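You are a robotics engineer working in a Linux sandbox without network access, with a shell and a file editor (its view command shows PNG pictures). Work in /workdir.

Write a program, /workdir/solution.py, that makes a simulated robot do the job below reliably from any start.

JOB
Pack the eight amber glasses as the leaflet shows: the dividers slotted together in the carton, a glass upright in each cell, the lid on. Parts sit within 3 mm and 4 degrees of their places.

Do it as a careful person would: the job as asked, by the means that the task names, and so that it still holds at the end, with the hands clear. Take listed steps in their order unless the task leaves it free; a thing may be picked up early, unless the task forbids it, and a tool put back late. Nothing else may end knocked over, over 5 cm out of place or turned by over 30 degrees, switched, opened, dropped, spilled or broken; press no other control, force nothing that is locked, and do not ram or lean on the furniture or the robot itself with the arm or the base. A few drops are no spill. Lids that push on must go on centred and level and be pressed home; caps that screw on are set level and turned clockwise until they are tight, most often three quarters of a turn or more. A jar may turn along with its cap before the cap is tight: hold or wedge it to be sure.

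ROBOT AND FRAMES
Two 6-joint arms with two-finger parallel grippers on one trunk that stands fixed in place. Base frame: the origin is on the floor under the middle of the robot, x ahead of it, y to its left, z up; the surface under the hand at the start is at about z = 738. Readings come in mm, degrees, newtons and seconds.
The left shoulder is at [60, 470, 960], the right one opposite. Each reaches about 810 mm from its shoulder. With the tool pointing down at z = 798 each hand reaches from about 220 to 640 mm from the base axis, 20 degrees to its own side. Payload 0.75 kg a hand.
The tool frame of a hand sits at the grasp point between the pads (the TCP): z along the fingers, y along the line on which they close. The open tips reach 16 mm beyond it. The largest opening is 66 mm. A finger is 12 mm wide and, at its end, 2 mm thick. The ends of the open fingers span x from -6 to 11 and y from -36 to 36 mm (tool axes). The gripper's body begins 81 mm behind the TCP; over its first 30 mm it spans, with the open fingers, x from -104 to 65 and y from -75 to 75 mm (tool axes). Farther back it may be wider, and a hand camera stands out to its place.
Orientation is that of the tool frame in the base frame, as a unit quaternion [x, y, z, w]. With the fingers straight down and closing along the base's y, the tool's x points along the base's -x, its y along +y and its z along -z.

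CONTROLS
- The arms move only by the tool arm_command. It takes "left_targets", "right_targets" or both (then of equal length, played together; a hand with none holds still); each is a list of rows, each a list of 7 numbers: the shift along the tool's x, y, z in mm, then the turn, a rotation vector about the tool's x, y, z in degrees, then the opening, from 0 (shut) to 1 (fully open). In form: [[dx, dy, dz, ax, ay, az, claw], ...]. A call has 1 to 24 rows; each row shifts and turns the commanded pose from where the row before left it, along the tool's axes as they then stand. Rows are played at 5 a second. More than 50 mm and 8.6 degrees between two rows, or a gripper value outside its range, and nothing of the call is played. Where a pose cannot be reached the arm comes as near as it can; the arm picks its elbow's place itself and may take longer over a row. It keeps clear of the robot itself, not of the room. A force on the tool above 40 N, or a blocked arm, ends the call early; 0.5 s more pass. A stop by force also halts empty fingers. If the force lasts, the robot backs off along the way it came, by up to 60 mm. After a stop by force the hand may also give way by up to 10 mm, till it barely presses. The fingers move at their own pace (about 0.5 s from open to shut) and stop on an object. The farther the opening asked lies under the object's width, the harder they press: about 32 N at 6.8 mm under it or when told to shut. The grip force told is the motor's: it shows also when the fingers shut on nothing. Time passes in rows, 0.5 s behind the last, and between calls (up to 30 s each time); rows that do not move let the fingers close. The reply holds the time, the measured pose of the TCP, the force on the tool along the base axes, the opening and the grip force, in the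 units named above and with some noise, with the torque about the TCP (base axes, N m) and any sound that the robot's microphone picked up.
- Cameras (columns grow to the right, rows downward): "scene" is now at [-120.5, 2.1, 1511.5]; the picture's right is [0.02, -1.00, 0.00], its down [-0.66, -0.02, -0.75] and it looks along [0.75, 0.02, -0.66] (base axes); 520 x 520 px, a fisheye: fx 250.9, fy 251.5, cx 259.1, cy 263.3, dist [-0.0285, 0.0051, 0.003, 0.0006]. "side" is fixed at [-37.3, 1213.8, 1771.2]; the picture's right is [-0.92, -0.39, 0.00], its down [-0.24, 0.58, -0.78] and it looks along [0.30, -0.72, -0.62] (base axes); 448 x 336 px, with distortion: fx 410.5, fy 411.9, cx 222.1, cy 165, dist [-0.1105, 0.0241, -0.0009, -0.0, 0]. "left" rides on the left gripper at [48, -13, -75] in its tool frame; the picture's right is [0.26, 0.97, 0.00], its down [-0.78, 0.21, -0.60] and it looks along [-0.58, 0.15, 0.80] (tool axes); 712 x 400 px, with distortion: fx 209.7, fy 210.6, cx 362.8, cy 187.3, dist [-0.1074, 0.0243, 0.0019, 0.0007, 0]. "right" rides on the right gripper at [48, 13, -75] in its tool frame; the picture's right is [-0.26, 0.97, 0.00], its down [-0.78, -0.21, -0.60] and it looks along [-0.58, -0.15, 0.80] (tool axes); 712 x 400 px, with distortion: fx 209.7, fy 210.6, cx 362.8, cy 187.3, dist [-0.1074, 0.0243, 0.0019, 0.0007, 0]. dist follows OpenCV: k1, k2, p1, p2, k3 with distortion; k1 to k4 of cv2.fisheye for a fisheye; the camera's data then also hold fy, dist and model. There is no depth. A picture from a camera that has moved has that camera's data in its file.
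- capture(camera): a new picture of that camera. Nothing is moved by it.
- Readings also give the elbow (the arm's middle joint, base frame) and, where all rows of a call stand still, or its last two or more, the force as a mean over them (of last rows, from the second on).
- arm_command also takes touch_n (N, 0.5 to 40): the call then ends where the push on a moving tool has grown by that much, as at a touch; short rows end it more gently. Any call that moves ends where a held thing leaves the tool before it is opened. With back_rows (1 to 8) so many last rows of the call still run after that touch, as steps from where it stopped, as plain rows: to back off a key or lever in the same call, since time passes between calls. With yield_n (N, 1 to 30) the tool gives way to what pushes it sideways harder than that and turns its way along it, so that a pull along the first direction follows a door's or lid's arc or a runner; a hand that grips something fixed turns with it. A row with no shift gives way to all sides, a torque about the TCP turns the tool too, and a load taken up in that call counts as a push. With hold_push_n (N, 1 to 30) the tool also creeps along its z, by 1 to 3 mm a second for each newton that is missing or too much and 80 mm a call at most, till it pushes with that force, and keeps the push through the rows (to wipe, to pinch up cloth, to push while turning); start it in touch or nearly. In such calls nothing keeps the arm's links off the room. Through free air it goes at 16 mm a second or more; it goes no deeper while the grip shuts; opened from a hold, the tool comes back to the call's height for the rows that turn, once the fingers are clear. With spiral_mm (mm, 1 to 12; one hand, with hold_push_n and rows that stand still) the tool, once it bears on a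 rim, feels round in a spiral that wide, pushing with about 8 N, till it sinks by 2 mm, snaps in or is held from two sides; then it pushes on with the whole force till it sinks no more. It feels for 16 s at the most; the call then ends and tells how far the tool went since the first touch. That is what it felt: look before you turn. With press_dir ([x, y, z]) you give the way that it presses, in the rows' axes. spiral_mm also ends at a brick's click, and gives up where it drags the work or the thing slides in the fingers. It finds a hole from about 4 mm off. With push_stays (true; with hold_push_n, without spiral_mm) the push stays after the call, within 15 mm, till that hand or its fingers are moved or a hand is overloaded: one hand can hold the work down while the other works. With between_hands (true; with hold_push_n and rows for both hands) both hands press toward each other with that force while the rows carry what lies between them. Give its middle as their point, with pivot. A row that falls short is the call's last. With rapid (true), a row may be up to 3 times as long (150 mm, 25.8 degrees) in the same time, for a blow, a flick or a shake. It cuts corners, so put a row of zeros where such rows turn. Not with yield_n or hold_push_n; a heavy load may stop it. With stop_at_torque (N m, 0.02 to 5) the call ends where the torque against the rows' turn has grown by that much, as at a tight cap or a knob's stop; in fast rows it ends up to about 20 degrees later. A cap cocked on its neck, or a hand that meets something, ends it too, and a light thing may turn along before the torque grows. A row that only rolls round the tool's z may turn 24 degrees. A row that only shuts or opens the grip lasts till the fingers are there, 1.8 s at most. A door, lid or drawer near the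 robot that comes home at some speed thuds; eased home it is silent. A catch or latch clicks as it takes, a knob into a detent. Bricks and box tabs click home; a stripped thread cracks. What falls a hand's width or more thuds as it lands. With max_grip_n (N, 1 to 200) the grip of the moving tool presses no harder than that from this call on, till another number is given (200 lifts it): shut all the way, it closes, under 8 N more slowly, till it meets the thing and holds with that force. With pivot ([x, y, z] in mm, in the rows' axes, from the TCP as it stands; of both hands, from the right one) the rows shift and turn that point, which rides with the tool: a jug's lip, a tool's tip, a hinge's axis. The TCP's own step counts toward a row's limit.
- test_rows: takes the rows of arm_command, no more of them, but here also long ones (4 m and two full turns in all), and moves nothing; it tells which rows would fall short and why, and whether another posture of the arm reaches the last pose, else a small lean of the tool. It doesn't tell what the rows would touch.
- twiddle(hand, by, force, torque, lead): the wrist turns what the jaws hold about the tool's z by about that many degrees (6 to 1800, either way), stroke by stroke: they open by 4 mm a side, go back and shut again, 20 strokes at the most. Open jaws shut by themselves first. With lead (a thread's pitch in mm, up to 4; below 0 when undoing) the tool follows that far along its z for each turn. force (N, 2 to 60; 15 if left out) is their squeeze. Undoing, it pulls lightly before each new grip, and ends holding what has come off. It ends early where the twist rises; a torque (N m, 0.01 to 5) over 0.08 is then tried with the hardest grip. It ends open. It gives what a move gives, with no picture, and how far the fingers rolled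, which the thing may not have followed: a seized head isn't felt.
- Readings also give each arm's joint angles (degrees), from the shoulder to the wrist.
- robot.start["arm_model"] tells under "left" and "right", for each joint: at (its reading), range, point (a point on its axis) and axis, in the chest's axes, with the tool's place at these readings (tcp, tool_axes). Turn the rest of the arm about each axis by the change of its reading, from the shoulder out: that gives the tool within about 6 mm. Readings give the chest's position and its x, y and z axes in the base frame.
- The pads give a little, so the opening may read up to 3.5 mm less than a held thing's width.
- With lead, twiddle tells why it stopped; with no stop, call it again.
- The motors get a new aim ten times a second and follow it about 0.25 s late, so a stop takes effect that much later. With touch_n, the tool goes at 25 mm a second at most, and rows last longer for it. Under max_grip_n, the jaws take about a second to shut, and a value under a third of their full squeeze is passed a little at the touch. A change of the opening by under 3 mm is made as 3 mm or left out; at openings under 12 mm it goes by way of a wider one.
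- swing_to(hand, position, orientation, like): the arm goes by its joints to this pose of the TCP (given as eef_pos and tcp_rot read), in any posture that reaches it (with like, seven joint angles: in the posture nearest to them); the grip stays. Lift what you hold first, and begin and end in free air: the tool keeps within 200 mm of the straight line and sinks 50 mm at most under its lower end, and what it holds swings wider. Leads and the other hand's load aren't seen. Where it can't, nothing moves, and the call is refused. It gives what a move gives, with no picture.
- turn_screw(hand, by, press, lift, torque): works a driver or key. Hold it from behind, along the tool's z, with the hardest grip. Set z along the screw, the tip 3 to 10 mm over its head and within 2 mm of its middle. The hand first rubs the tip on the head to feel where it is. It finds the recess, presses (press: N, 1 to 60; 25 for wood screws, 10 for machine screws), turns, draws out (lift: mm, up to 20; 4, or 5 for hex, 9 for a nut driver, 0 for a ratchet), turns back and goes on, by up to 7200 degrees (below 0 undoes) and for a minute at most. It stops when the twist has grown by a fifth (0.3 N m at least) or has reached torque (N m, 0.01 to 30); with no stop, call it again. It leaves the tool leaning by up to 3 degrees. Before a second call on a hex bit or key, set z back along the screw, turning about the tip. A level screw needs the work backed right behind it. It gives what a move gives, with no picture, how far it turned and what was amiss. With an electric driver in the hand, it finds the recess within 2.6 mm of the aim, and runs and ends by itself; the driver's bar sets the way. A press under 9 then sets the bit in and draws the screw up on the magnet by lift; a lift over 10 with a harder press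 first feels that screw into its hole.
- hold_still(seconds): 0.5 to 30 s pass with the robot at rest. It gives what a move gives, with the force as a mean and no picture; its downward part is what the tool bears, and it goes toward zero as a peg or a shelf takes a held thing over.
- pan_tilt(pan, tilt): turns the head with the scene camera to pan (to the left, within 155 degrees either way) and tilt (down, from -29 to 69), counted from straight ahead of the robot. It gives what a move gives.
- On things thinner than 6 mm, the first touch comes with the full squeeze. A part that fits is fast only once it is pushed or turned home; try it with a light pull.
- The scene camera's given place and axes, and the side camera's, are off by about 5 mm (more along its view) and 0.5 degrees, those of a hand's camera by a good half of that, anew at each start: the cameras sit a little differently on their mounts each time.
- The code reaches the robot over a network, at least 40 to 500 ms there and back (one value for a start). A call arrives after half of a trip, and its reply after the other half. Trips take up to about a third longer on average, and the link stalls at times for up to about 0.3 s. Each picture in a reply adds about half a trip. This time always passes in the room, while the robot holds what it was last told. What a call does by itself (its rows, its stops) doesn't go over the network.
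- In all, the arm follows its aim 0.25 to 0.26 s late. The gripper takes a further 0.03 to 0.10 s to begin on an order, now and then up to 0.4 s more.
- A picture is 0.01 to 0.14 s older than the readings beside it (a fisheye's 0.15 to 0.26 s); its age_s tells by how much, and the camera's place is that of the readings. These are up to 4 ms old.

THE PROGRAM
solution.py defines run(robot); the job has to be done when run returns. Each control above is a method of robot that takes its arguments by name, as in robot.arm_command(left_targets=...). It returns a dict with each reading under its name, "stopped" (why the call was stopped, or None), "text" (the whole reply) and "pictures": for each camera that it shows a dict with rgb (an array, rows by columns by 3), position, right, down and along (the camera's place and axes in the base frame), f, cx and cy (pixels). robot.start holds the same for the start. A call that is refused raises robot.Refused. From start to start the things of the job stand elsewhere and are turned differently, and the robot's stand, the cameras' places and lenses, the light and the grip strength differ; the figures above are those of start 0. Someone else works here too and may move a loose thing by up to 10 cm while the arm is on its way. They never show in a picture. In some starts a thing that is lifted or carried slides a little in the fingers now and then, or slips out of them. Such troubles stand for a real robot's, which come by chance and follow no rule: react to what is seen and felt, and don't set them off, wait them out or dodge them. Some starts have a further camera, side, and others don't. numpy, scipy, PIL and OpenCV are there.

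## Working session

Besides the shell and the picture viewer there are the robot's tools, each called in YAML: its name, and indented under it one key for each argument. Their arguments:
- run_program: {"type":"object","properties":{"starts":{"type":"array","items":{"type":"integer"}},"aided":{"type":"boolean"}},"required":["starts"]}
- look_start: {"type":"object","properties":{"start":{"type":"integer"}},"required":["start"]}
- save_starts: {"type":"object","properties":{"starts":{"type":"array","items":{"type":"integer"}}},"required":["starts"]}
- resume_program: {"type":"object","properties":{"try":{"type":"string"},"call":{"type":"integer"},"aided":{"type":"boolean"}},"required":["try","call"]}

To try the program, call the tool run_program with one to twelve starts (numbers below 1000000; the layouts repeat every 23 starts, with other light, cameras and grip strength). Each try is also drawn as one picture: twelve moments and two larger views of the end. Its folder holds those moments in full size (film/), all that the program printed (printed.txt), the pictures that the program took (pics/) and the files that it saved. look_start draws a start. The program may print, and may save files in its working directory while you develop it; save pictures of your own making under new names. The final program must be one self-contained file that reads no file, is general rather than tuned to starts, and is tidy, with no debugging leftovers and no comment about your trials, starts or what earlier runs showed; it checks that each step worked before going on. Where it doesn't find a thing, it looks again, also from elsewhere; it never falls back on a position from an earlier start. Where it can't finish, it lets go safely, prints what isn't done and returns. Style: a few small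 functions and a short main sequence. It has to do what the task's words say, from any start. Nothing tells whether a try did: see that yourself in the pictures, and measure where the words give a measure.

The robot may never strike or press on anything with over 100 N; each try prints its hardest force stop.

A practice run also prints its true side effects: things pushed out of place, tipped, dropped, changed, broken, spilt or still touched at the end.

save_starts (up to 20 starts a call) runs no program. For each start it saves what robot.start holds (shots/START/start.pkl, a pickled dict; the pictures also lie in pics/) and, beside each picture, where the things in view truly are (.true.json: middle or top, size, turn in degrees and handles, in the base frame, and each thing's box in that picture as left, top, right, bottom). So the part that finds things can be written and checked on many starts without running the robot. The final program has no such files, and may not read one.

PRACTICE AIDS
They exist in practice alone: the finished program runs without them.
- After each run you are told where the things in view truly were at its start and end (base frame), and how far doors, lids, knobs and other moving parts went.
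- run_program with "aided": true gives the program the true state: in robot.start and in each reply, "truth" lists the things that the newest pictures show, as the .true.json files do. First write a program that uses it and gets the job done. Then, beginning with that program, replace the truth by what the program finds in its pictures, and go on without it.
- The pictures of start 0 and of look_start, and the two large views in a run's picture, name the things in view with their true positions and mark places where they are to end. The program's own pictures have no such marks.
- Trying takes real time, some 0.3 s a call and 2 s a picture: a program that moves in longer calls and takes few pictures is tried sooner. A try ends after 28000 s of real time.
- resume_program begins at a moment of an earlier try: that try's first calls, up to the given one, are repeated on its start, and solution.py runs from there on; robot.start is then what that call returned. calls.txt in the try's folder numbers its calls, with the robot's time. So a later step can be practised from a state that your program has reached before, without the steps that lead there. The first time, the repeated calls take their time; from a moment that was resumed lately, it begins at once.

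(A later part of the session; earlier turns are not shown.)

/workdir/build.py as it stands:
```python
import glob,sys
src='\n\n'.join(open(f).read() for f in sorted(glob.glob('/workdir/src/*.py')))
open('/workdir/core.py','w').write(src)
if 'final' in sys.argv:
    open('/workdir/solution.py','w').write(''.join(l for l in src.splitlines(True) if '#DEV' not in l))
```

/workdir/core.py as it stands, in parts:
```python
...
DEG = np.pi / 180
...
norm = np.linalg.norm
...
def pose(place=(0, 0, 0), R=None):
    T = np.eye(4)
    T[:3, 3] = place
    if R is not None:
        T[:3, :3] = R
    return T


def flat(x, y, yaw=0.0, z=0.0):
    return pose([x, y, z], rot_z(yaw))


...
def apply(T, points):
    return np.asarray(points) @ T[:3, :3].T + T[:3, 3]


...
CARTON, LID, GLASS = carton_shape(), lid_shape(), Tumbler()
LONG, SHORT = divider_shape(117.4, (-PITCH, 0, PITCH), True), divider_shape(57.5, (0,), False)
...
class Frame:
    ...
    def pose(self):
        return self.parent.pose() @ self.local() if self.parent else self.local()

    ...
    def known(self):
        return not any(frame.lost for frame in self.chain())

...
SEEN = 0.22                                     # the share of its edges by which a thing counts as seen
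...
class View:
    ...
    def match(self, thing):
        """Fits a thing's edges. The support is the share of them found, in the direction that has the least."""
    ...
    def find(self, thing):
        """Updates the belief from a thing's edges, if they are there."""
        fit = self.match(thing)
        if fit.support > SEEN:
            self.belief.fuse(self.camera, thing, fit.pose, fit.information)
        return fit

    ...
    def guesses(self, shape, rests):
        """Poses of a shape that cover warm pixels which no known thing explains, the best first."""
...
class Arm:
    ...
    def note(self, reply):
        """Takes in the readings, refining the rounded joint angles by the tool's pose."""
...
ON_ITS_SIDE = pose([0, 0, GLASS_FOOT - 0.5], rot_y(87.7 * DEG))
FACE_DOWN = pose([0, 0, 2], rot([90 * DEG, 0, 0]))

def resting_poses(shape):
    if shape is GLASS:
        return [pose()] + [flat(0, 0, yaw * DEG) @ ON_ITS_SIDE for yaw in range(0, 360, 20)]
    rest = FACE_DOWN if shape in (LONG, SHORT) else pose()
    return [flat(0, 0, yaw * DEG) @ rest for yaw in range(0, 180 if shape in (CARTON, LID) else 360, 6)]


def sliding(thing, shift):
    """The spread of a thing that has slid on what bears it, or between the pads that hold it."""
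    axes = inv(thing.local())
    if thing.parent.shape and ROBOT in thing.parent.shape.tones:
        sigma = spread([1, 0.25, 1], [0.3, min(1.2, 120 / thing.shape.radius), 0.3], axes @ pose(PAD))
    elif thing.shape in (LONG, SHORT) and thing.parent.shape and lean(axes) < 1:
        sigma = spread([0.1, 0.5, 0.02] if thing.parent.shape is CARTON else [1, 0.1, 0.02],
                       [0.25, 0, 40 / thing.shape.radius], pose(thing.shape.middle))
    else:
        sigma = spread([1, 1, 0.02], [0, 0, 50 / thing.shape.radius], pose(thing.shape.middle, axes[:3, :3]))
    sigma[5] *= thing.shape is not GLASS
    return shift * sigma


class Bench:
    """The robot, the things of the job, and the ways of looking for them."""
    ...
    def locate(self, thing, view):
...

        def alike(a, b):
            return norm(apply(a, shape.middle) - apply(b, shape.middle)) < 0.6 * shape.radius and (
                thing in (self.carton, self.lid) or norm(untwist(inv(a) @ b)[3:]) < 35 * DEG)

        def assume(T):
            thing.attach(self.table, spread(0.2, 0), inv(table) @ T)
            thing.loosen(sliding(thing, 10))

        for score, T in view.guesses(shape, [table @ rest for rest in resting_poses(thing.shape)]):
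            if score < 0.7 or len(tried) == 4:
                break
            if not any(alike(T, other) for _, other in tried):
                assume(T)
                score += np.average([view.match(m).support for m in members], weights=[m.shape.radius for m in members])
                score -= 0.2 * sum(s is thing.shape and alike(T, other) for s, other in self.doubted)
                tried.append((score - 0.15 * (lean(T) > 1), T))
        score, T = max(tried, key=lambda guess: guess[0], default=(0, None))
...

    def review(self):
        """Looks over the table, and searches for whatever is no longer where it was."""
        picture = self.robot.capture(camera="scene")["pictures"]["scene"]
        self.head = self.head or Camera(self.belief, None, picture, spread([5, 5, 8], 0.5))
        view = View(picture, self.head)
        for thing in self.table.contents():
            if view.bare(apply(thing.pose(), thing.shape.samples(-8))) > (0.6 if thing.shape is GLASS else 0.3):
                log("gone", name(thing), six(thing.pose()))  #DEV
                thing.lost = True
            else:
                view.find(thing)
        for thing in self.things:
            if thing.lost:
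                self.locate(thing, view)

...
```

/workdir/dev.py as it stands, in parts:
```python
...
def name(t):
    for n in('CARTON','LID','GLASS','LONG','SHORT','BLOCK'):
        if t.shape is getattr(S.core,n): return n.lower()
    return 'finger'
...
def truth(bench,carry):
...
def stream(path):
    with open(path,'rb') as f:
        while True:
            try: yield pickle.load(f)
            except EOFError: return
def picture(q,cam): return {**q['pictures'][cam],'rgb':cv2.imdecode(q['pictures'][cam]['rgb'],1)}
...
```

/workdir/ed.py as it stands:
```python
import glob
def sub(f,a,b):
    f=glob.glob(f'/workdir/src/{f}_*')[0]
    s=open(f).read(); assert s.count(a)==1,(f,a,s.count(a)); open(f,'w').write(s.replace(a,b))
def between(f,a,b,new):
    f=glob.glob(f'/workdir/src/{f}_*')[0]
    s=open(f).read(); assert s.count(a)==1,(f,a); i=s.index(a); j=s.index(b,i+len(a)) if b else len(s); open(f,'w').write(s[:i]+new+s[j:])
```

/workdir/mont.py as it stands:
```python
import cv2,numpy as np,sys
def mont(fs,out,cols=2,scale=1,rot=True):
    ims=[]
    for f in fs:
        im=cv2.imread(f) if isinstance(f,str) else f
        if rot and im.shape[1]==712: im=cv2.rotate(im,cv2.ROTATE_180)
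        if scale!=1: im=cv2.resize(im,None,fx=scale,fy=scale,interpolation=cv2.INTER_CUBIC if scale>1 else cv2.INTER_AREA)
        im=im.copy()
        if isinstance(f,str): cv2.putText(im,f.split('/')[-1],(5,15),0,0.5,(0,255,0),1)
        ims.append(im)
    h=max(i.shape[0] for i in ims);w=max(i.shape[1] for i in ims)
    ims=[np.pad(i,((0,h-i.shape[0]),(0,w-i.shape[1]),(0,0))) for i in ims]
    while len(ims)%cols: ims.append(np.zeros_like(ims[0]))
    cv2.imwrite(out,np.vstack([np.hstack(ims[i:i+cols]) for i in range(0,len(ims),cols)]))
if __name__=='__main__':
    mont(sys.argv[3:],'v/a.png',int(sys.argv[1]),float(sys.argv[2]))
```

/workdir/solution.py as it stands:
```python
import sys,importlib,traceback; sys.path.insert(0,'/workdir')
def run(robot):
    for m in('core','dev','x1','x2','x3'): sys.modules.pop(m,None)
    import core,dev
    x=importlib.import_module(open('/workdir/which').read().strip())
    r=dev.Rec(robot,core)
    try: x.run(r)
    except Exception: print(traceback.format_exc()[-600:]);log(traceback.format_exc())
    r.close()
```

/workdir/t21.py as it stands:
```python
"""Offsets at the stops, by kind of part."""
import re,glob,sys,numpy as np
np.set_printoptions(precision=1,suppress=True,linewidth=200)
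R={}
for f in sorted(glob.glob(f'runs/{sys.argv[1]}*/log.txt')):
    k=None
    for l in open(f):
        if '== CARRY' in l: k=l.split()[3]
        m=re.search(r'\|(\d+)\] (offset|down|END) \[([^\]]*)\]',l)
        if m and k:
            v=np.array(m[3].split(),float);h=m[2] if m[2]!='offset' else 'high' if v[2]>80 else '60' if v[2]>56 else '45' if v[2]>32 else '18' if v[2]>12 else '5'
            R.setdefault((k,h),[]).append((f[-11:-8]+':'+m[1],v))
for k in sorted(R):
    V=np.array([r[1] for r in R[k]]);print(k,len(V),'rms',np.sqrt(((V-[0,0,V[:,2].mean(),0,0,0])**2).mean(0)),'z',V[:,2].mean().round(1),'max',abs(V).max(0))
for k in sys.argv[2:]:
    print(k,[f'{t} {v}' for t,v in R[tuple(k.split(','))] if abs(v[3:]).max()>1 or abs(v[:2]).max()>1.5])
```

```bash
cd /workdir && export OPENBLAS_NUM_THREADS=1 && cat > t25.py <<'EOF'
"""First review of saved runs, against the truth."""
import sys,glob,core,dev,builtins
from core import *
dev.S.core=core
class R: pass
for d in sorted(glob.glob(f'runs/{sys.argv[1]}*')):
    r=R();r.start=next(dev.stream(d+'/calls.pkl'));sn=next(dev.stream(d+'/snaps.pkl'));b=Bench(r);sc=[]
    for a in b.arms: a.note(sn[3])
    builtins.log=lambda *a:sc.append(max(a[2],default=0));r.capture=lambda camera:{'pictures':{'scene':dev.picture(sn[3],'scene')}}
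    b.review();T=sn[3]['truth']
    e=[min(norm((apply(t.pose(),t.shape.middle)-u['centre'])[:2]) for u in T if u['name']==dev.NAMES[name(t)]) if t.known() else 999 for t in b.things if t is not b.rack]
    print(d[-3:],'scores',*sc[:3],min(sc[3:]),'err',np.round(e).astype(int))
EOF
python3 t25.py 016 | ./sq
```

```text
Traceback (most recent call last):
  File "/workdir/t25.py", line 8, in <module>
    for a in b.arms: a.note(sn[3])
                     ~~~~~~^^^^^^^
  File "/workdir/core.py", line 677, in note
    self.width = reply[self.side + "_width"]
                 ~~~~~^^^^^^^^^^^^^^^^^^^^^^
KeyError: 'right_width'
```

```bash
cd /workdir && export OPENBLAS_NUM_THREADS=1 && sed -i 's/b=Bench(r);sc/b=dev.restore(core,r.start,sn,r)[0];sc/; /a.note(sn/d' t25.py && python3 t25.py 016 | ./sq
```

```text
105 scores 1.76 1.83 1.25 1.46 err [4 4 3 3 3 4 3 5 4 7 5 2 8 999]
106 scores 1.82 1.9 1.12 1.64 err [12 18 13 13 13 13 9 8 10 11 7 12 12 9]
107 scores 1.69 1.88 1.2 1.69 err [14 16 16 17 16 17 14 14 16 13 12 15 15 13]
108 scores 1.79 1.65 1.19 1.69 err [14 20 19 18 18 17 11 11 10 14 16 14 15 20]
109 scores 1.75 1.86 1.16 1.66 err [10 13 10 10 10 10 10 12 10 11 10 11 10 12]
110 scores 1.58 1.86 1.16 1.59 err [12 13 15 15 15 16 12 12 14 12 12 12 13 999]
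111 scores 1.74 1.71 1.19 1.59 err [2 7 5 4 3 3 6 5 12 7 3 5 8 999]
112 scores 1.73 1.79 1.11 1.8 err [15 20 18 18 18 18 16 19 18 14 17 999 999 999]
113 scores 1.61 1.78 1.21 1.69 err [17 27 24 23 22 22 16 16 13 19 16 23 20 18]
114 scores 1.69 1.72 1.22 1.69 err [1 2 2 2 2 2 2 2 1 1 2 4 5 2]
115 scores 1.74 1.83 1.28 1.68 err [9 10 7 7 6 6 9 9 10 7 9 10 12 11]
116 scores 1.61 1.73 1.23 1.75 err [13 15 13 14 14 13 12 14 12 12 13 12 16 14]
```

```bash
cd /workdir && for r in 105 110 111 112; do grep -h locate runs/016_start$r/log.txt | sed -n '3p;9,16p' | cut -c1-90; done; python3 - <<'EOF'
import dev,cv2
from mont import mont
mont([dev.picture(next(dev.stream(f'runs/016_start{r}/snaps.pkl'))[3],'scene')['rgb'][170:350,130:440,::-1] for r in(105,110,111,112)],'v/a.png',2,2.6)
EOF
```

```text
[6|1] locate block [1.53, 1.2, 1.05, 1.03] [427.8 -225.7 732.1 0 0 12]
[6|1] locate glass [1.91, 1.92, 1.57, 1.66] [335.7 61.5 730.6 0 0 0]
[6|1] locate glass [1.91, 1.57, 1.62, 1.68] [484.5 446.9 730.5 0 0 0]
[6|1] locate glass [1.67, 1.67, 1.34, 1.3] [625.7 61.5 730.5 0 0 0]
[6|1] locate block [1.39, 1.16, 1.05, .99] [543.7 -254.6 736.8 0 0 0]
[6|1] locate glass [1.45, 1.59, 1.9, 1.57] [541.8 244.7 737.4 0 0 0]
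[6|1] locate glass [1.57, 1.7, 1.52, 1.3] [652.4 321 737.4 0 0 0]
[6|1] locate glass [1.74, 1.37, 1.38, .89] [820.4 351.5 755.6 113.9 20.1 -118.6]
[8|2] locate glass [2.09, 1.17, 1.3, 1.19] [732.6 305.7 737.4 0 0 0]
[6|1] locate block [1.41, 1.11] [493 -283.6 742.8 0 0 -12]
[6|1] locate glass [1.83, 1.91, 1.46, 1.68] [461.6 145.4 741.7 0 0 0]
[6|1] locate glass [1.83, 1.47, 1.68, 1.47] [545.6 237 741.6 0 0 0]
[6|1] locate glass [1.52, 1.82, 1.86, 1.33] [637.2 244.7 741.5 0 0 0]
[6|1] locate block [1.31, 1.13] [616.2 -261.9 739.7 0 0 -12]
[6|1] locate glass [1.91, 1.83, 1.54, 1.81] [633.4 248.5 739.5 0 0 0]
[6|1] locate glass [1.83, 1.38, 1.53, 1.8] [652.4 -79.7 739.5 0 0 0]
[6|1] locate glass [1.79, 1.26, 1.41, 1.45] [350.9 50 739.5 0 0 0]
```

View /workdir/v/a.png

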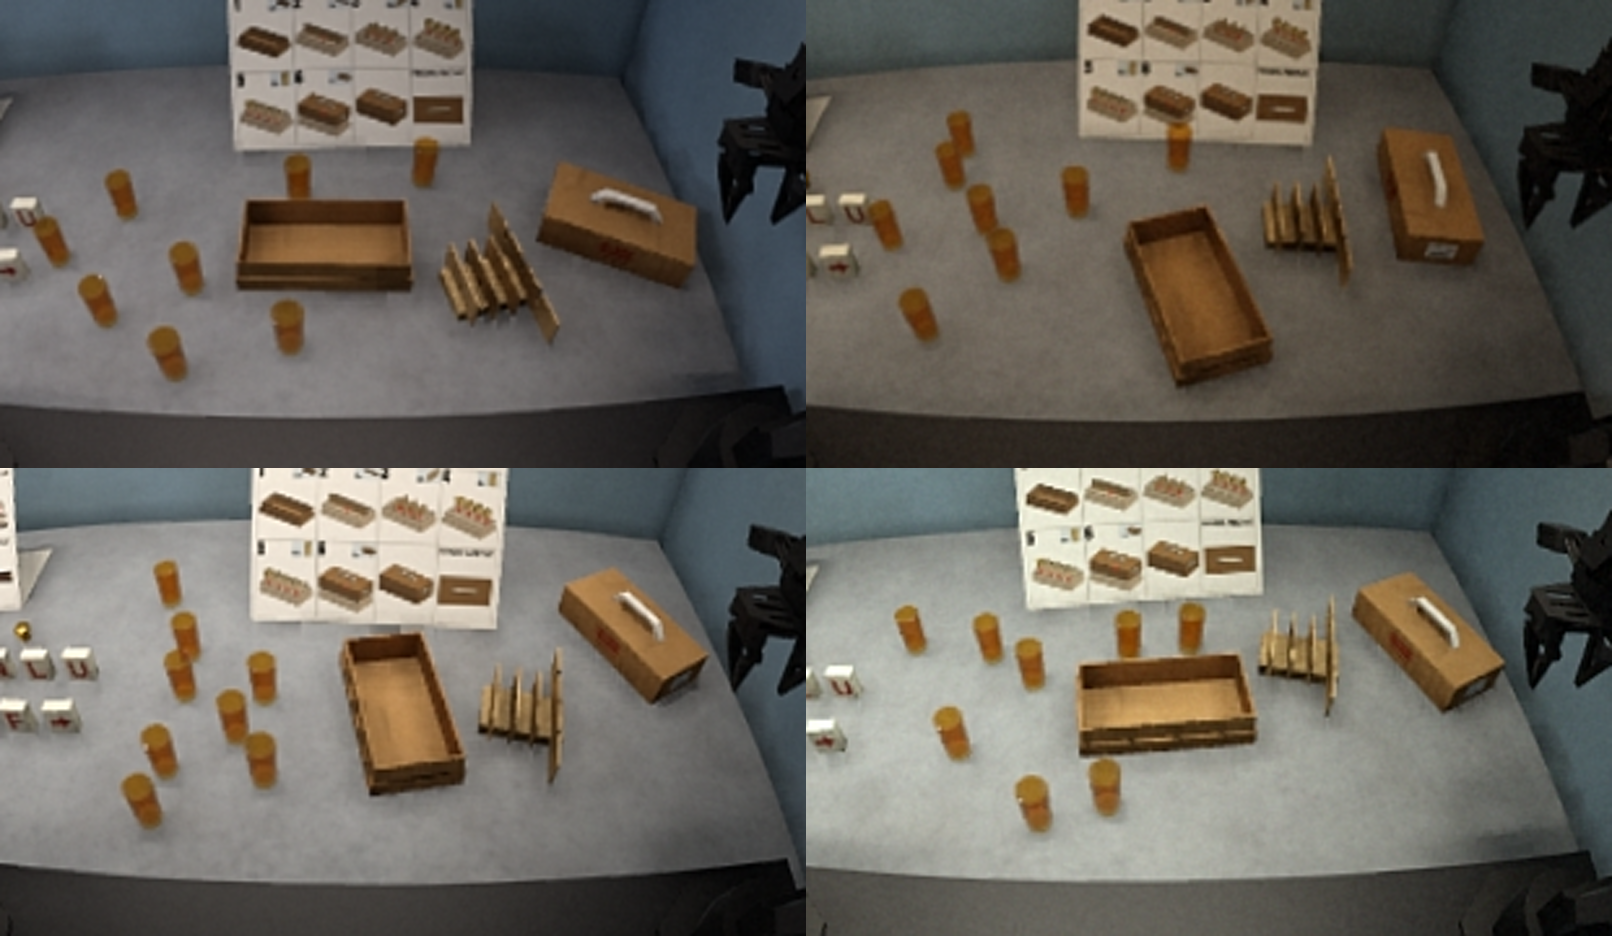

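```bash
cd /workdir && export OPENBLAS_NUM_THREADS=1 && cat > /tmp/e.py <<'EOF'
from ed import *
between('f','def resting_poses','def sliding','''def resting_poses(shape, close_up):
    """The ways in which a shape rests on the table. Only a close view tells the ends of a lying glass apart."""
    if shape is GLASS:
        return [pose()] + [flat(0, 0, yaw * DEG) @ ON_ITS_SIDE for yaw in range(0, 360, 15) if close_up]
    rest = FACE_DOWN if shape in (LONG, SHORT) else pose()
    return [flat(0, 0, yaw * DEG) @ rest for yaw in range(0, 180 if shape in (CARTON, LID) else 360, 6)]


''')
between('f','        for score, T in view.guesses','    def review','''        close_up = view.camera is not self.head
        shunned = [T for other, T in self.doubted if other is shape and not close_up]
        for score, T in view.guesses(shape, [table @ rest for rest in resting_poses(thing.shape, close_up)]):
            if score > 0.7 and len(tried) < 4 and not any(alike(T, other) for other in shunned):
                assume(T)
                support = np.average([view.match(m).support for m in members], 0, [m.shape.radius for m in members])
                tried.append((score + support, T))
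                shunned.append(T)
        score, T = max(tried, key=lambda guess: guess[0], default=(0, None))
        log("locate", name(thing), [round(float(t[0]), 2) for t in tried], six(T) if tried else "")  #DEV
        assume(T if score > 1 else last_seen)
        thing.lost = score <= 1 or max([view.find(member).support for member in members]) < SEEN * close_up

''')
EOF
python3 - < /tmp/e.py && python3 build.py && python3 t25.py 016 | ./sq
```

```text
105 scores 1.76 1.83 1.25 1.52 err [3 3 3 4 4 4 3 5 4 6 4 2 7 5]
106 scores 1.82 1.9 1.12 1.64 err [12 18 13 13 13 13 9 8 10 11 7 12 12 9]
107 scores 1.69 1.88 1.2 1.69 err [14 16 16 17 16 17 14 14 16 13 12 15 15 13]
108 scores 1.79 1.65 1.19 1.69 err [14 20 19 18 18 17 11 11 10 14 16 14 15 20]
109 scores 1.75 1.86 1.16 1.66 err [10 13 10 10 10 10 10 12 10 11 10 11 10 12]
110 scores 1.58 1.86 1.16 1.56 err [13 13 16 15 15 16 12 13 15 14 13 15 12 13]
111 scores 1.74 1.71 1.19 1.59 err [1 7 5 4 3 3 7 6 13 8 4 5 9 9]
112 scores 1.73 1.79 1.11 1.71 err [15 20 18 18 18 18 16 19 14 18 17 20 18 18]
113 scores 1.61 1.78 1.21 1.71 err [16 27 24 23 22 22 16 16 12 18 23 19 14 17]
114 scores 1.69 1.72 1.22 1.65 err [1 3 1 2 2 2 2 1 1 1 2 3 1 4]
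115 scores 1.74 1.83 1.28 1.72 err [10 10 7 7 7 7 9 9 10 7 9 10 11 12]
116 scores 1.61 1.73 1.23 1.75 err [13 15 13 14 14 13 12 14 12 12 13 12 16 14]
```

```bash
cd /workdir && export OPENBLAS_NUM_THREADS=1 && cat > /tmp/e.py <<'EOF'
from ed import *
sub('f','''        def alike(a, b):
            return norm(apply(a, shape.middle) - apply(b, shape.middle)) < 0.6 * shape.radius and (''','''        def alike(a, b, within):
            return norm(apply(a, shape.middle) - apply(b, shape.middle)) < within and (''')
sub('f','shunned = [T for other','shunned = [(T, 30) for other')
sub('f','alike(T, other) for other in shunned','alike(T, *other) for other in shunned')
sub('f','shunned.append(T)','shunned.append((T, 0.6 * shape.radius))')
EOF
python3 - < /tmp/e.py && python3 build.py && cat > sm.sh <<'EOF'
#!/bin/bash
# summary of a batch
for d in runs/$1*; do echo "${d: -3} carries $(grep -c CARRY $d/log.txt) $(tail -n 3 $d/log.txt | grep -E 'FINISHED|Error|Trouble' | cut -c1-100)"; grep -E "TROUBLE|TEXT" $d/log.txt | cut -c1-130 | head -${2:-5}; done
EOF
chmod +x sm.sh; cat which; rm -rf runs/015*/dbg; df -h . | tail -1
```

```text
core
/dev/vda        252G  5.9G   76G   8% /
```

run_program:
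  starts: [105,109,114,115]
  aided: true

```text
start 105: the program ran to its end; ended at 1324 s after 833 calls; force stops 0; side effects: none; picture: runs/018_start105/film.png
truly, at the start (base frame, mm): glassware carton middle [492.0, 13.0, 760.0], turned -91.0 degrees; long divider middle [435.0, -274.0, 764.0], turned 14.0 degrees; short divider middle [412.0, -181.0, 764.0], turned 14.0 degrees; short divider middle [420.0, -212.0, 764.0], turned 14.0 degrees; short divider middle [428.0, -243.0, 764.0], turned 14.0 degrees; amber glass middle [652.0, -151.0, 770.0], turned -131.0 degrees; amber glass middle [612.0, 55.0, 770.0], turned 27.0 degrees; amber glass middle [375.0, 334.0, 770.0], turned -11.0 degrees; amber glass middle [335.0, 60.0, 770.0], turned 163.0 degrees; amber glass middle [434.0, 210.0, 770.0], turned -99.0 degrees; amber glass middle [584.0, 342.0, 770.0], turned 64.0 degrees; amber glass middle [486.0, 440.0, 770.0], turned 27.0 degrees; amber glass middle [292.0, 217.0, 770.0], turned -55.0 degrees; carton lid middle [527.0, -467.0, 775.0], turned 66.0 degrees; slotted block middle [424.0, -228.0, 741.0], turned 14.0 degrees
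truly, at the end (base frame, mm): glassware carton middle [395.0, -58.0, 760.0], turned -165.0 degrees; long divider middle [395.0, -58.0, 760.0], turned 15.0 degrees; short divider middle [395.0, -58.0, 760.0], turned 105.0 degrees; short divider middle [453.0, -42.0, 760.0], turned 106.0 degrees; short divider middle [337.0, -73.0, 760.0], turned 105.0 degrees; amber glass middle [476.0, -4.0, 774.0], turned -86.0 degrees; amber glass middle [489.0, -64.0, 774.0], turned 27.0 degrees; amber glass middle [358.0, -37.0, 774.0], turned -11.0 degrees; amber glass middle [314.0, -111.0, 774.0], turned 149.0 degrees; amber glass middle [375.0, -94.0, 774.0], turned -70.0 degrees; amber glass middle [432.0, -79.0, 774.0], turned 49.0 degrees; amber glass middle [415.0, -21.0, 774.0], turned -17.0 degrees; amber glass middle [299.0, -52.0, 774.0], turned -70.0 degrees; carton lid middle [394.0, -57.0, 803.0], turned 15.0 degrees; arrow block middle [450.0, 513.0, 759.0], turned -86.0 degrees; letter f block middle [451.0, 593.0, 759.0], turned -94.0 degrees

start 109: the program ran to its end; ended at 1526 s after 863 calls; force stops 0; side effects: none; picture: runs/018_start109/film.png
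truly, at the start (base frame, mm): glassware carton middle [507.0, 3.0, 764.0], turned -3.0 degrees; long divider middle [510.0, -258.0, 768.0], turned 2.0 degrees; short divider middle [506.0, -162.0, 768.0], turned 2.0 degrees; short divider middle [507.0, -194.0, 768.0], turned 2.0 degrees; short divider middle [509.0, -226.0, 768.0], turned 2.0 degrees; amber glass middle [657.0, 388.0, 774.0], turned 25.0 degrees; amber glass middle [594.0, 124.0, 774.0], turned 31.0 degrees; amber glass middle [297.0, 295.0, 774.0], turned 120.0 degrees; amber glass middle [440.0, 140.0, 774.0], turned 70.0 degrees; amber glass middle [684.0, 211.0, 774.0], turned -138.0 degrees; amber glass middle [507.0, 242.0, 774.0], turned -14.0 degrees; amber glass middle [530.0, 169.0, 774.0], turned 89.0 degrees; amber glass middle [341.0, 171.0, 774.0], turned -8.0 degrees; carton lid middle [539.0, -432.0, 779.0], turned -34.0 degrees; slotted block middle [508.0, -210.0, 745.0], turned 2.0 degrees; arrow block middle [472.0, 446.0, 763.0], turned -87.0 degrees
truly, at the end (base frame, mm): glassware carton middle [312.0, -55.0, 764.0], turned 90.0 degrees; long divider middle [311.0, -54.0, 764.0], turned 90.0 degrees; short divider middle [311.0, -55.0, 764.0], turned 0.0 degrees; short divider middle [311.0, 6.0, 764.0], turned -1.0 degrees; short divider middle [312.0, -115.0, 764.0], turned 0.0 degrees; amber glass middle [341.0, -86.0, 778.0], turned -24.0 degrees; amber glass middle [341.0, -23.0, 778.0], turned 1.0 degrees; amber glass middle [281.0, 36.0, 778.0], turned 104.0 degrees; amber glass middle [282.0, -144.0, 778.0], turned 9.0 degrees; amber glass middle [341.0, -144.0, 778.0], turned -153.0 degrees; amber glass middle [281.0, -84.0, 778.0], turned -46.0 degrees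; amber glass middle [341.0, 36.0, 778.0], turned 74.0 degrees; amber glass middle [281.0, -25.0, 778.0], turned -9.0 degrees; carton lid middle [313.0, -56.0, 807.0], turned 90.0 degrees; arrow block middle [472.0, 446.0, 763.0], turned -87.0 degrees; letter f block middle [475.0, 526.0, 763.0], turned -95.0 degrees

start 114: the program ran to its end; ended at 1760 s after 870 calls; force stops 0; side effects: none; picture: runs/018_start114/film.png
truly, at the start (base frame, mm): glassware carton middle [544.0, -146.0, 760.0], turned 88.0 degrees; long divider middle [574.0, -449.0, 764.0], turned 1.0 degrees; short divider middle [573.0, -353.0, 764.0], turned 1.0 degrees; short divider middle [573.0, -385.0, 764.0], turned 1.0 degrees; short divider middle [574.0, -417.0, 764.0], turned 1.0 degrees; amber glass middle [570.0, 41.0, 770.0], turned 132.0 degrees; amber glass middle [352.0, 40.0, 770.0], turned 91.0 degrees; amber glass middle [699.0, 107.0, 770.0], turned -148.0 degrees; amber glass middle [487.0, 54.0, 770.0], turned -74.0 degrees; amber glass middle [610.0, 236.0, 770.0], turned -103.0 degrees; amber glass middle [474.0, 190.0, 770.0], turned 8.0 degrees; amber glass middle [315.0, -139.0, 770.0], turned -61.0 degrees; amber glass middle [680.0, -194.0, 770.0], turned 174.0 degrees; carton lid middle [566.0, -569.0, 775.0], turned -8.0 degrees; sign base middle [520.0, 725.0, 819.0], turned -91.0 degrees; letter o block middle [484.0, 486.0, 759.0], turned -93.0 degrees
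truly, at the end (base frame, mm): glassware carton middle [382.0, -94.0, 760.0], turned 0.0 degrees; long divider middle [382.0, -95.0, 760.0], turned 0.0 degrees; short divider middle [381.0, -95.0, 760.0], turned 90.0 degrees; short divider middle [442.0, -94.0, 760.0], turned 90.0 degrees; short divider middle [322.0, -95.0, 760.0], turned 91.0 degrees; amber glass middle [412.0, -123.0, 774.0], turned 118.0 degrees; amber glass middle [350.0, -65.0, 774.0], turned 93.0 degrees; amber glass middle [472.0, -122.0, 774.0], turned -161.0 degrees; amber glass middle [352.0, -124.0, 774.0], turned -89.0 degrees; amber glass middle [291.0, -124.0, 774.0], turned -132.0 degrees; amber glass middle [412.0, -66.0, 774.0], turned -22.0 degrees; amber glass middle [291.0, -65.0, 774.0], turned -90.0 degrees; amber glass middle [472.0, -65.0, 774.0], turned -125.0 degrees; carton lid middle [382.0, -93.0, 803.0], turned 0.0 degrees; letter f block middle [483.0, 406.0, 759.0], turned -94.0 degrees; letter o block middle [484.0, 486.0, 759.0], turned -93.0 degrees
Trying again: a part is not where it should be.

start 115: the program ran to its end; ended at 519 s after 281 calls; force stops 0; side effects: cell short2 is still touched; picture: runs/018_start115/film.png
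truly, at the start (base frame, mm): glassware carton middle [524.0, -47.0, 773.0], turned 43.0 degrees; long divider middle [499.0, -314.0, 777.0], turned -7.0 degrees; short divider middle [510.0, -219.0, 777.0], turned -7.0 degrees; short divider middle [507.0, -251.0, 777.0], turned -7.0 degrees; short divider middle [503.0, -282.0, 777.0], turned -7.0 degrees; amber glass middle [485.0, 138.0, 783.0], turned 116.0 degrees; amber glass middle [330.0, 23.0, 783.0], turned -141.0 degrees; amber glass middle [607.0, 210.0, 783.0], turned -29.0 degrees; amber glass middle [745.0, 312.0, 783.0], turned 116.0 degrees; amber glass middle [626.0, 137.0, 783.0], turned -178.0 degrees; amber glass middle [489.0, 318.0, 783.0], turned -159.0 degrees; amber glass middle [398.0, 318.0, 783.0], turned 17.0 degrees; amber glass middle [635.0, 302.0, 783.0], turned -64.0 degrees; carton lid middle [499.0, -464.0, 788.0], turned -178.0 degrees; slotted block middle [505.0, -267.0, 754.0], turned -7.0 degrees; arrow block middle [446.0, 458.0, 772.0], turned -87.0 degrees
truly, at the end (base frame, mm): glassware carton middle [318.0, -59.0, 773.0], turned 90.0 degrees; long divider middle [318.0, -57.0, 773.0], turned 90.0 degrees; short divider middle [318.0, -57.0, 773.0], turned 0.0 degrees; short divider middle [316.0, 1.0, 912.0], turned 0.0 degrees; short divider middle [502.0, -282.0, 777.0], turned -7.0 degrees; amber glass middle [485.0, 138.0, 783.0], turned 116.0 degrees; amber glass middle [342.0, 161.0, 783.0], turned -126.0 degrees; amber glass middle [607.0, 210.0, 783.0], turned -29.0 degrees; amber glass middle [745.0, 312.0, 783.0], turned 116.0 degrees; amber glass middle [626.0, 137.0, 783.0], turned -178.0 degrees; amber glass middle [489.0, 318.0, 783.0], turned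 -159.0 degrees; amber glass middle [398.0, 318.0, 783.0], turned 17.0 degrees; amber glass middle [635.0, 302.0, 783.0], turned -64.0 degrees; carton lid middle [499.0, -464.0, 788.0], turned -178.0 degrees; arrow block middle [446.0, 458.0, 772.0], turned -87.0 degrees; letter u block middle [556.0, 456.0, 772.0], turned -96.0 degrees
Trying again: a part is not where it should be.
Trying again: a part is not where it should be.
Trying again: a part is not where it should be.
Trying again: a part is not where it should be.
Traceback (most recent call last):
  File "solution.py", line 7, in run
    try: x.run(r)
         ~~~~~^^^
  File "/workdir/core.py", line 1316, in run
    see_through(bench, pack, bench.dividers[1:], SHORT_SEATS)
    ~~~~~~~~~~~^^^^^^^^^^^^^^^^^^^^^^^^^^^^^^^^^^^^^^^^^^^^^^
  File "/workdir/core.py", line 1305, in see_through
    raise Trouble(trouble) from None
core.Trouble: a part is not where it should be
```

```bash
cd /workdir && ./sm.sh 018; python3 t21.py 018 | ./sq
```

```text
105 carries 15 [833|184] FINISHED
109 carries 18 [863|201] FINISHED
114 carries 16 [870|191] FINISHED
[832|181] TROUBLE a part is not where it should be
115 carries 9  raise Trouble(trouble) from None
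core.Trouble: a part is not where it should be
[195|51] TROUBLE a part is not where it should be
[206|54] TROUBLE a part is not where it should be
[238|66] TROUBLE a part is not where it should be
[249|69] TROUBLE a part is not where it should be
[281|81] TROUBLE a part is not where it should be
('carton', '18') 4 rms [1.5 2.4 .5 .2 .3 .1] z 15.0 max [2.4 4.1 15.6 .3 .6 .2]
('carton', 'END') 4 rms [1.3 .8 .1 .1 .1 .2] z .2 max [2. 1.1 .2 .1 .2 .3]
('carton', 'down') 4 rms [1.3 .8 .7 .2 .1 .1] z 1.2 max [1.7 1.2 2.2 .3 .2 .2]
('carton', 'high') 4 rms [2.7 1.4 2. .5 1.7 .2] z 137.8 max [3.8 1.9 139.8 .8 3.3 .2]
('glass', '18') 12 rms [1. .7 1.5 .2 .2 .2] z 13.5 max [1.7 1.1 17.2 .6 .4 .4]
('glass', '5') 18 rms [1.2 1.3 4.7 .5 .3 .2] z 8.6 max [2.4 3.6 11.9 1.4 .6 .4]
('glass', '60') 27 rms [.9 .8 1.5 .2 .3 .2] z 64.2 max [2.9 2. 69.5 .5 .6 .4]
('glass', 'END') 30 rms [1.1 1.1 .1 0. 0. .2] z -.1 max [2.2 3.1 .4 .1 .1 .5]
('glass', 'down') 30 rms [1.1 .9 .4 .2 .2 .2] z -.3 max [2.8 1.9 .9 .3 .5 .5]
('glass', 'high') 26 rms [3. 2.4 2.7 .8 .4 .3] z 114.2 max [5.5 5. 118.7 2.4 1. .5]
('lid', '18') 3 rms [.7 1.6 .5 .1 .1 .1] z 19.6 max [1. 2.3 20.2 .2 .1 .2]
('lid', '45') 5 rms [.6 .3 .8 .1 .2 .1] z 40.5 max [1.1 .5 41.3 .2 .3 .2]
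('lid', '5') 1 rms [.3 1.3 0. .3 .1 .2] z .0 max [.3 1.3 0. .3 .1 .2]
('lid', '60') 4 rms [2.9 2. 1.6 .2 .2 .4] z 77.8 max [4.3 3.1 79.2 .3 .3 .5]
('lid', 'END') 4 rms [.8 1.3 .2 .1 0. .1] z -.1 max [1.3 2.4 .4 .1 0. .1]
('lid', 'down') 4 rms [.8 .9 .4 .3 .2 .2] z -.9 max [1.3 1.5 1.5 .3 .3 .2]
('long', '18') 4 rms [1. .4 .4 .1 .5 .3] z 13.4 max [1.6 .8 13.8 .2 .6 .3]
('long', '45') 4 rms [.7 .8 .6 .1 .4 .2] z 47.1 max [1. 1.2 47.8 .1 .6 .3]
('long', '60') 5 rms [1. .2 .6 .2 .5 .1] z 61.2 max [1.6 .4 62. .3 .8 .1]
('long', 'END') 4 rms [.8 1.1 .1 1.3 .1 .3] z -.1 max [1.1 2.1 .2 2.4 .1 .5]
('long', 'down') 4 rms [.7 .6 .1 .1 .2 .2] z -.8 max [1. .8 1. .1 .4 .4]
('long', 'high') 4 rms [1.7 1.5 1.3 .3 .5 .3] z 143.2 max [2.7 2.1 144.8 .5 .9 .5]
('short', '18') 10 rms [.7 .6 .8 .3 .7 .4] z 16.2 max [1.3 1. 17.5 .5 1.8 .9]
('short', '45') 10 rms [.4 .5 1.1 .1 .8 .3] z 46.7 max [.7 .9 48.4 .2 2.2 .5]
('short', '60') 13 rms [.4 .6 .8 .2 .3 .2] z 60.9 max [1.2 1.1 62.5 .3 .6 .4]
('short', 'END') 10 rms [.6 .9 .1 1. 0. .3] z -.2 max [1.2 1.3 .3 1.9 0. .6]
('short', 'down') 10 rms [.7 1. .5 .2 .1 .1] z -.6 max [1.2 1.9 1.7 .4 .3 .3]
('short', 'high') 10 rms [2.8 1.4 1.1 .2 1.6 .3] z 141.3 max [6.7 2.5 143.4 .5 4.6 .5]
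```

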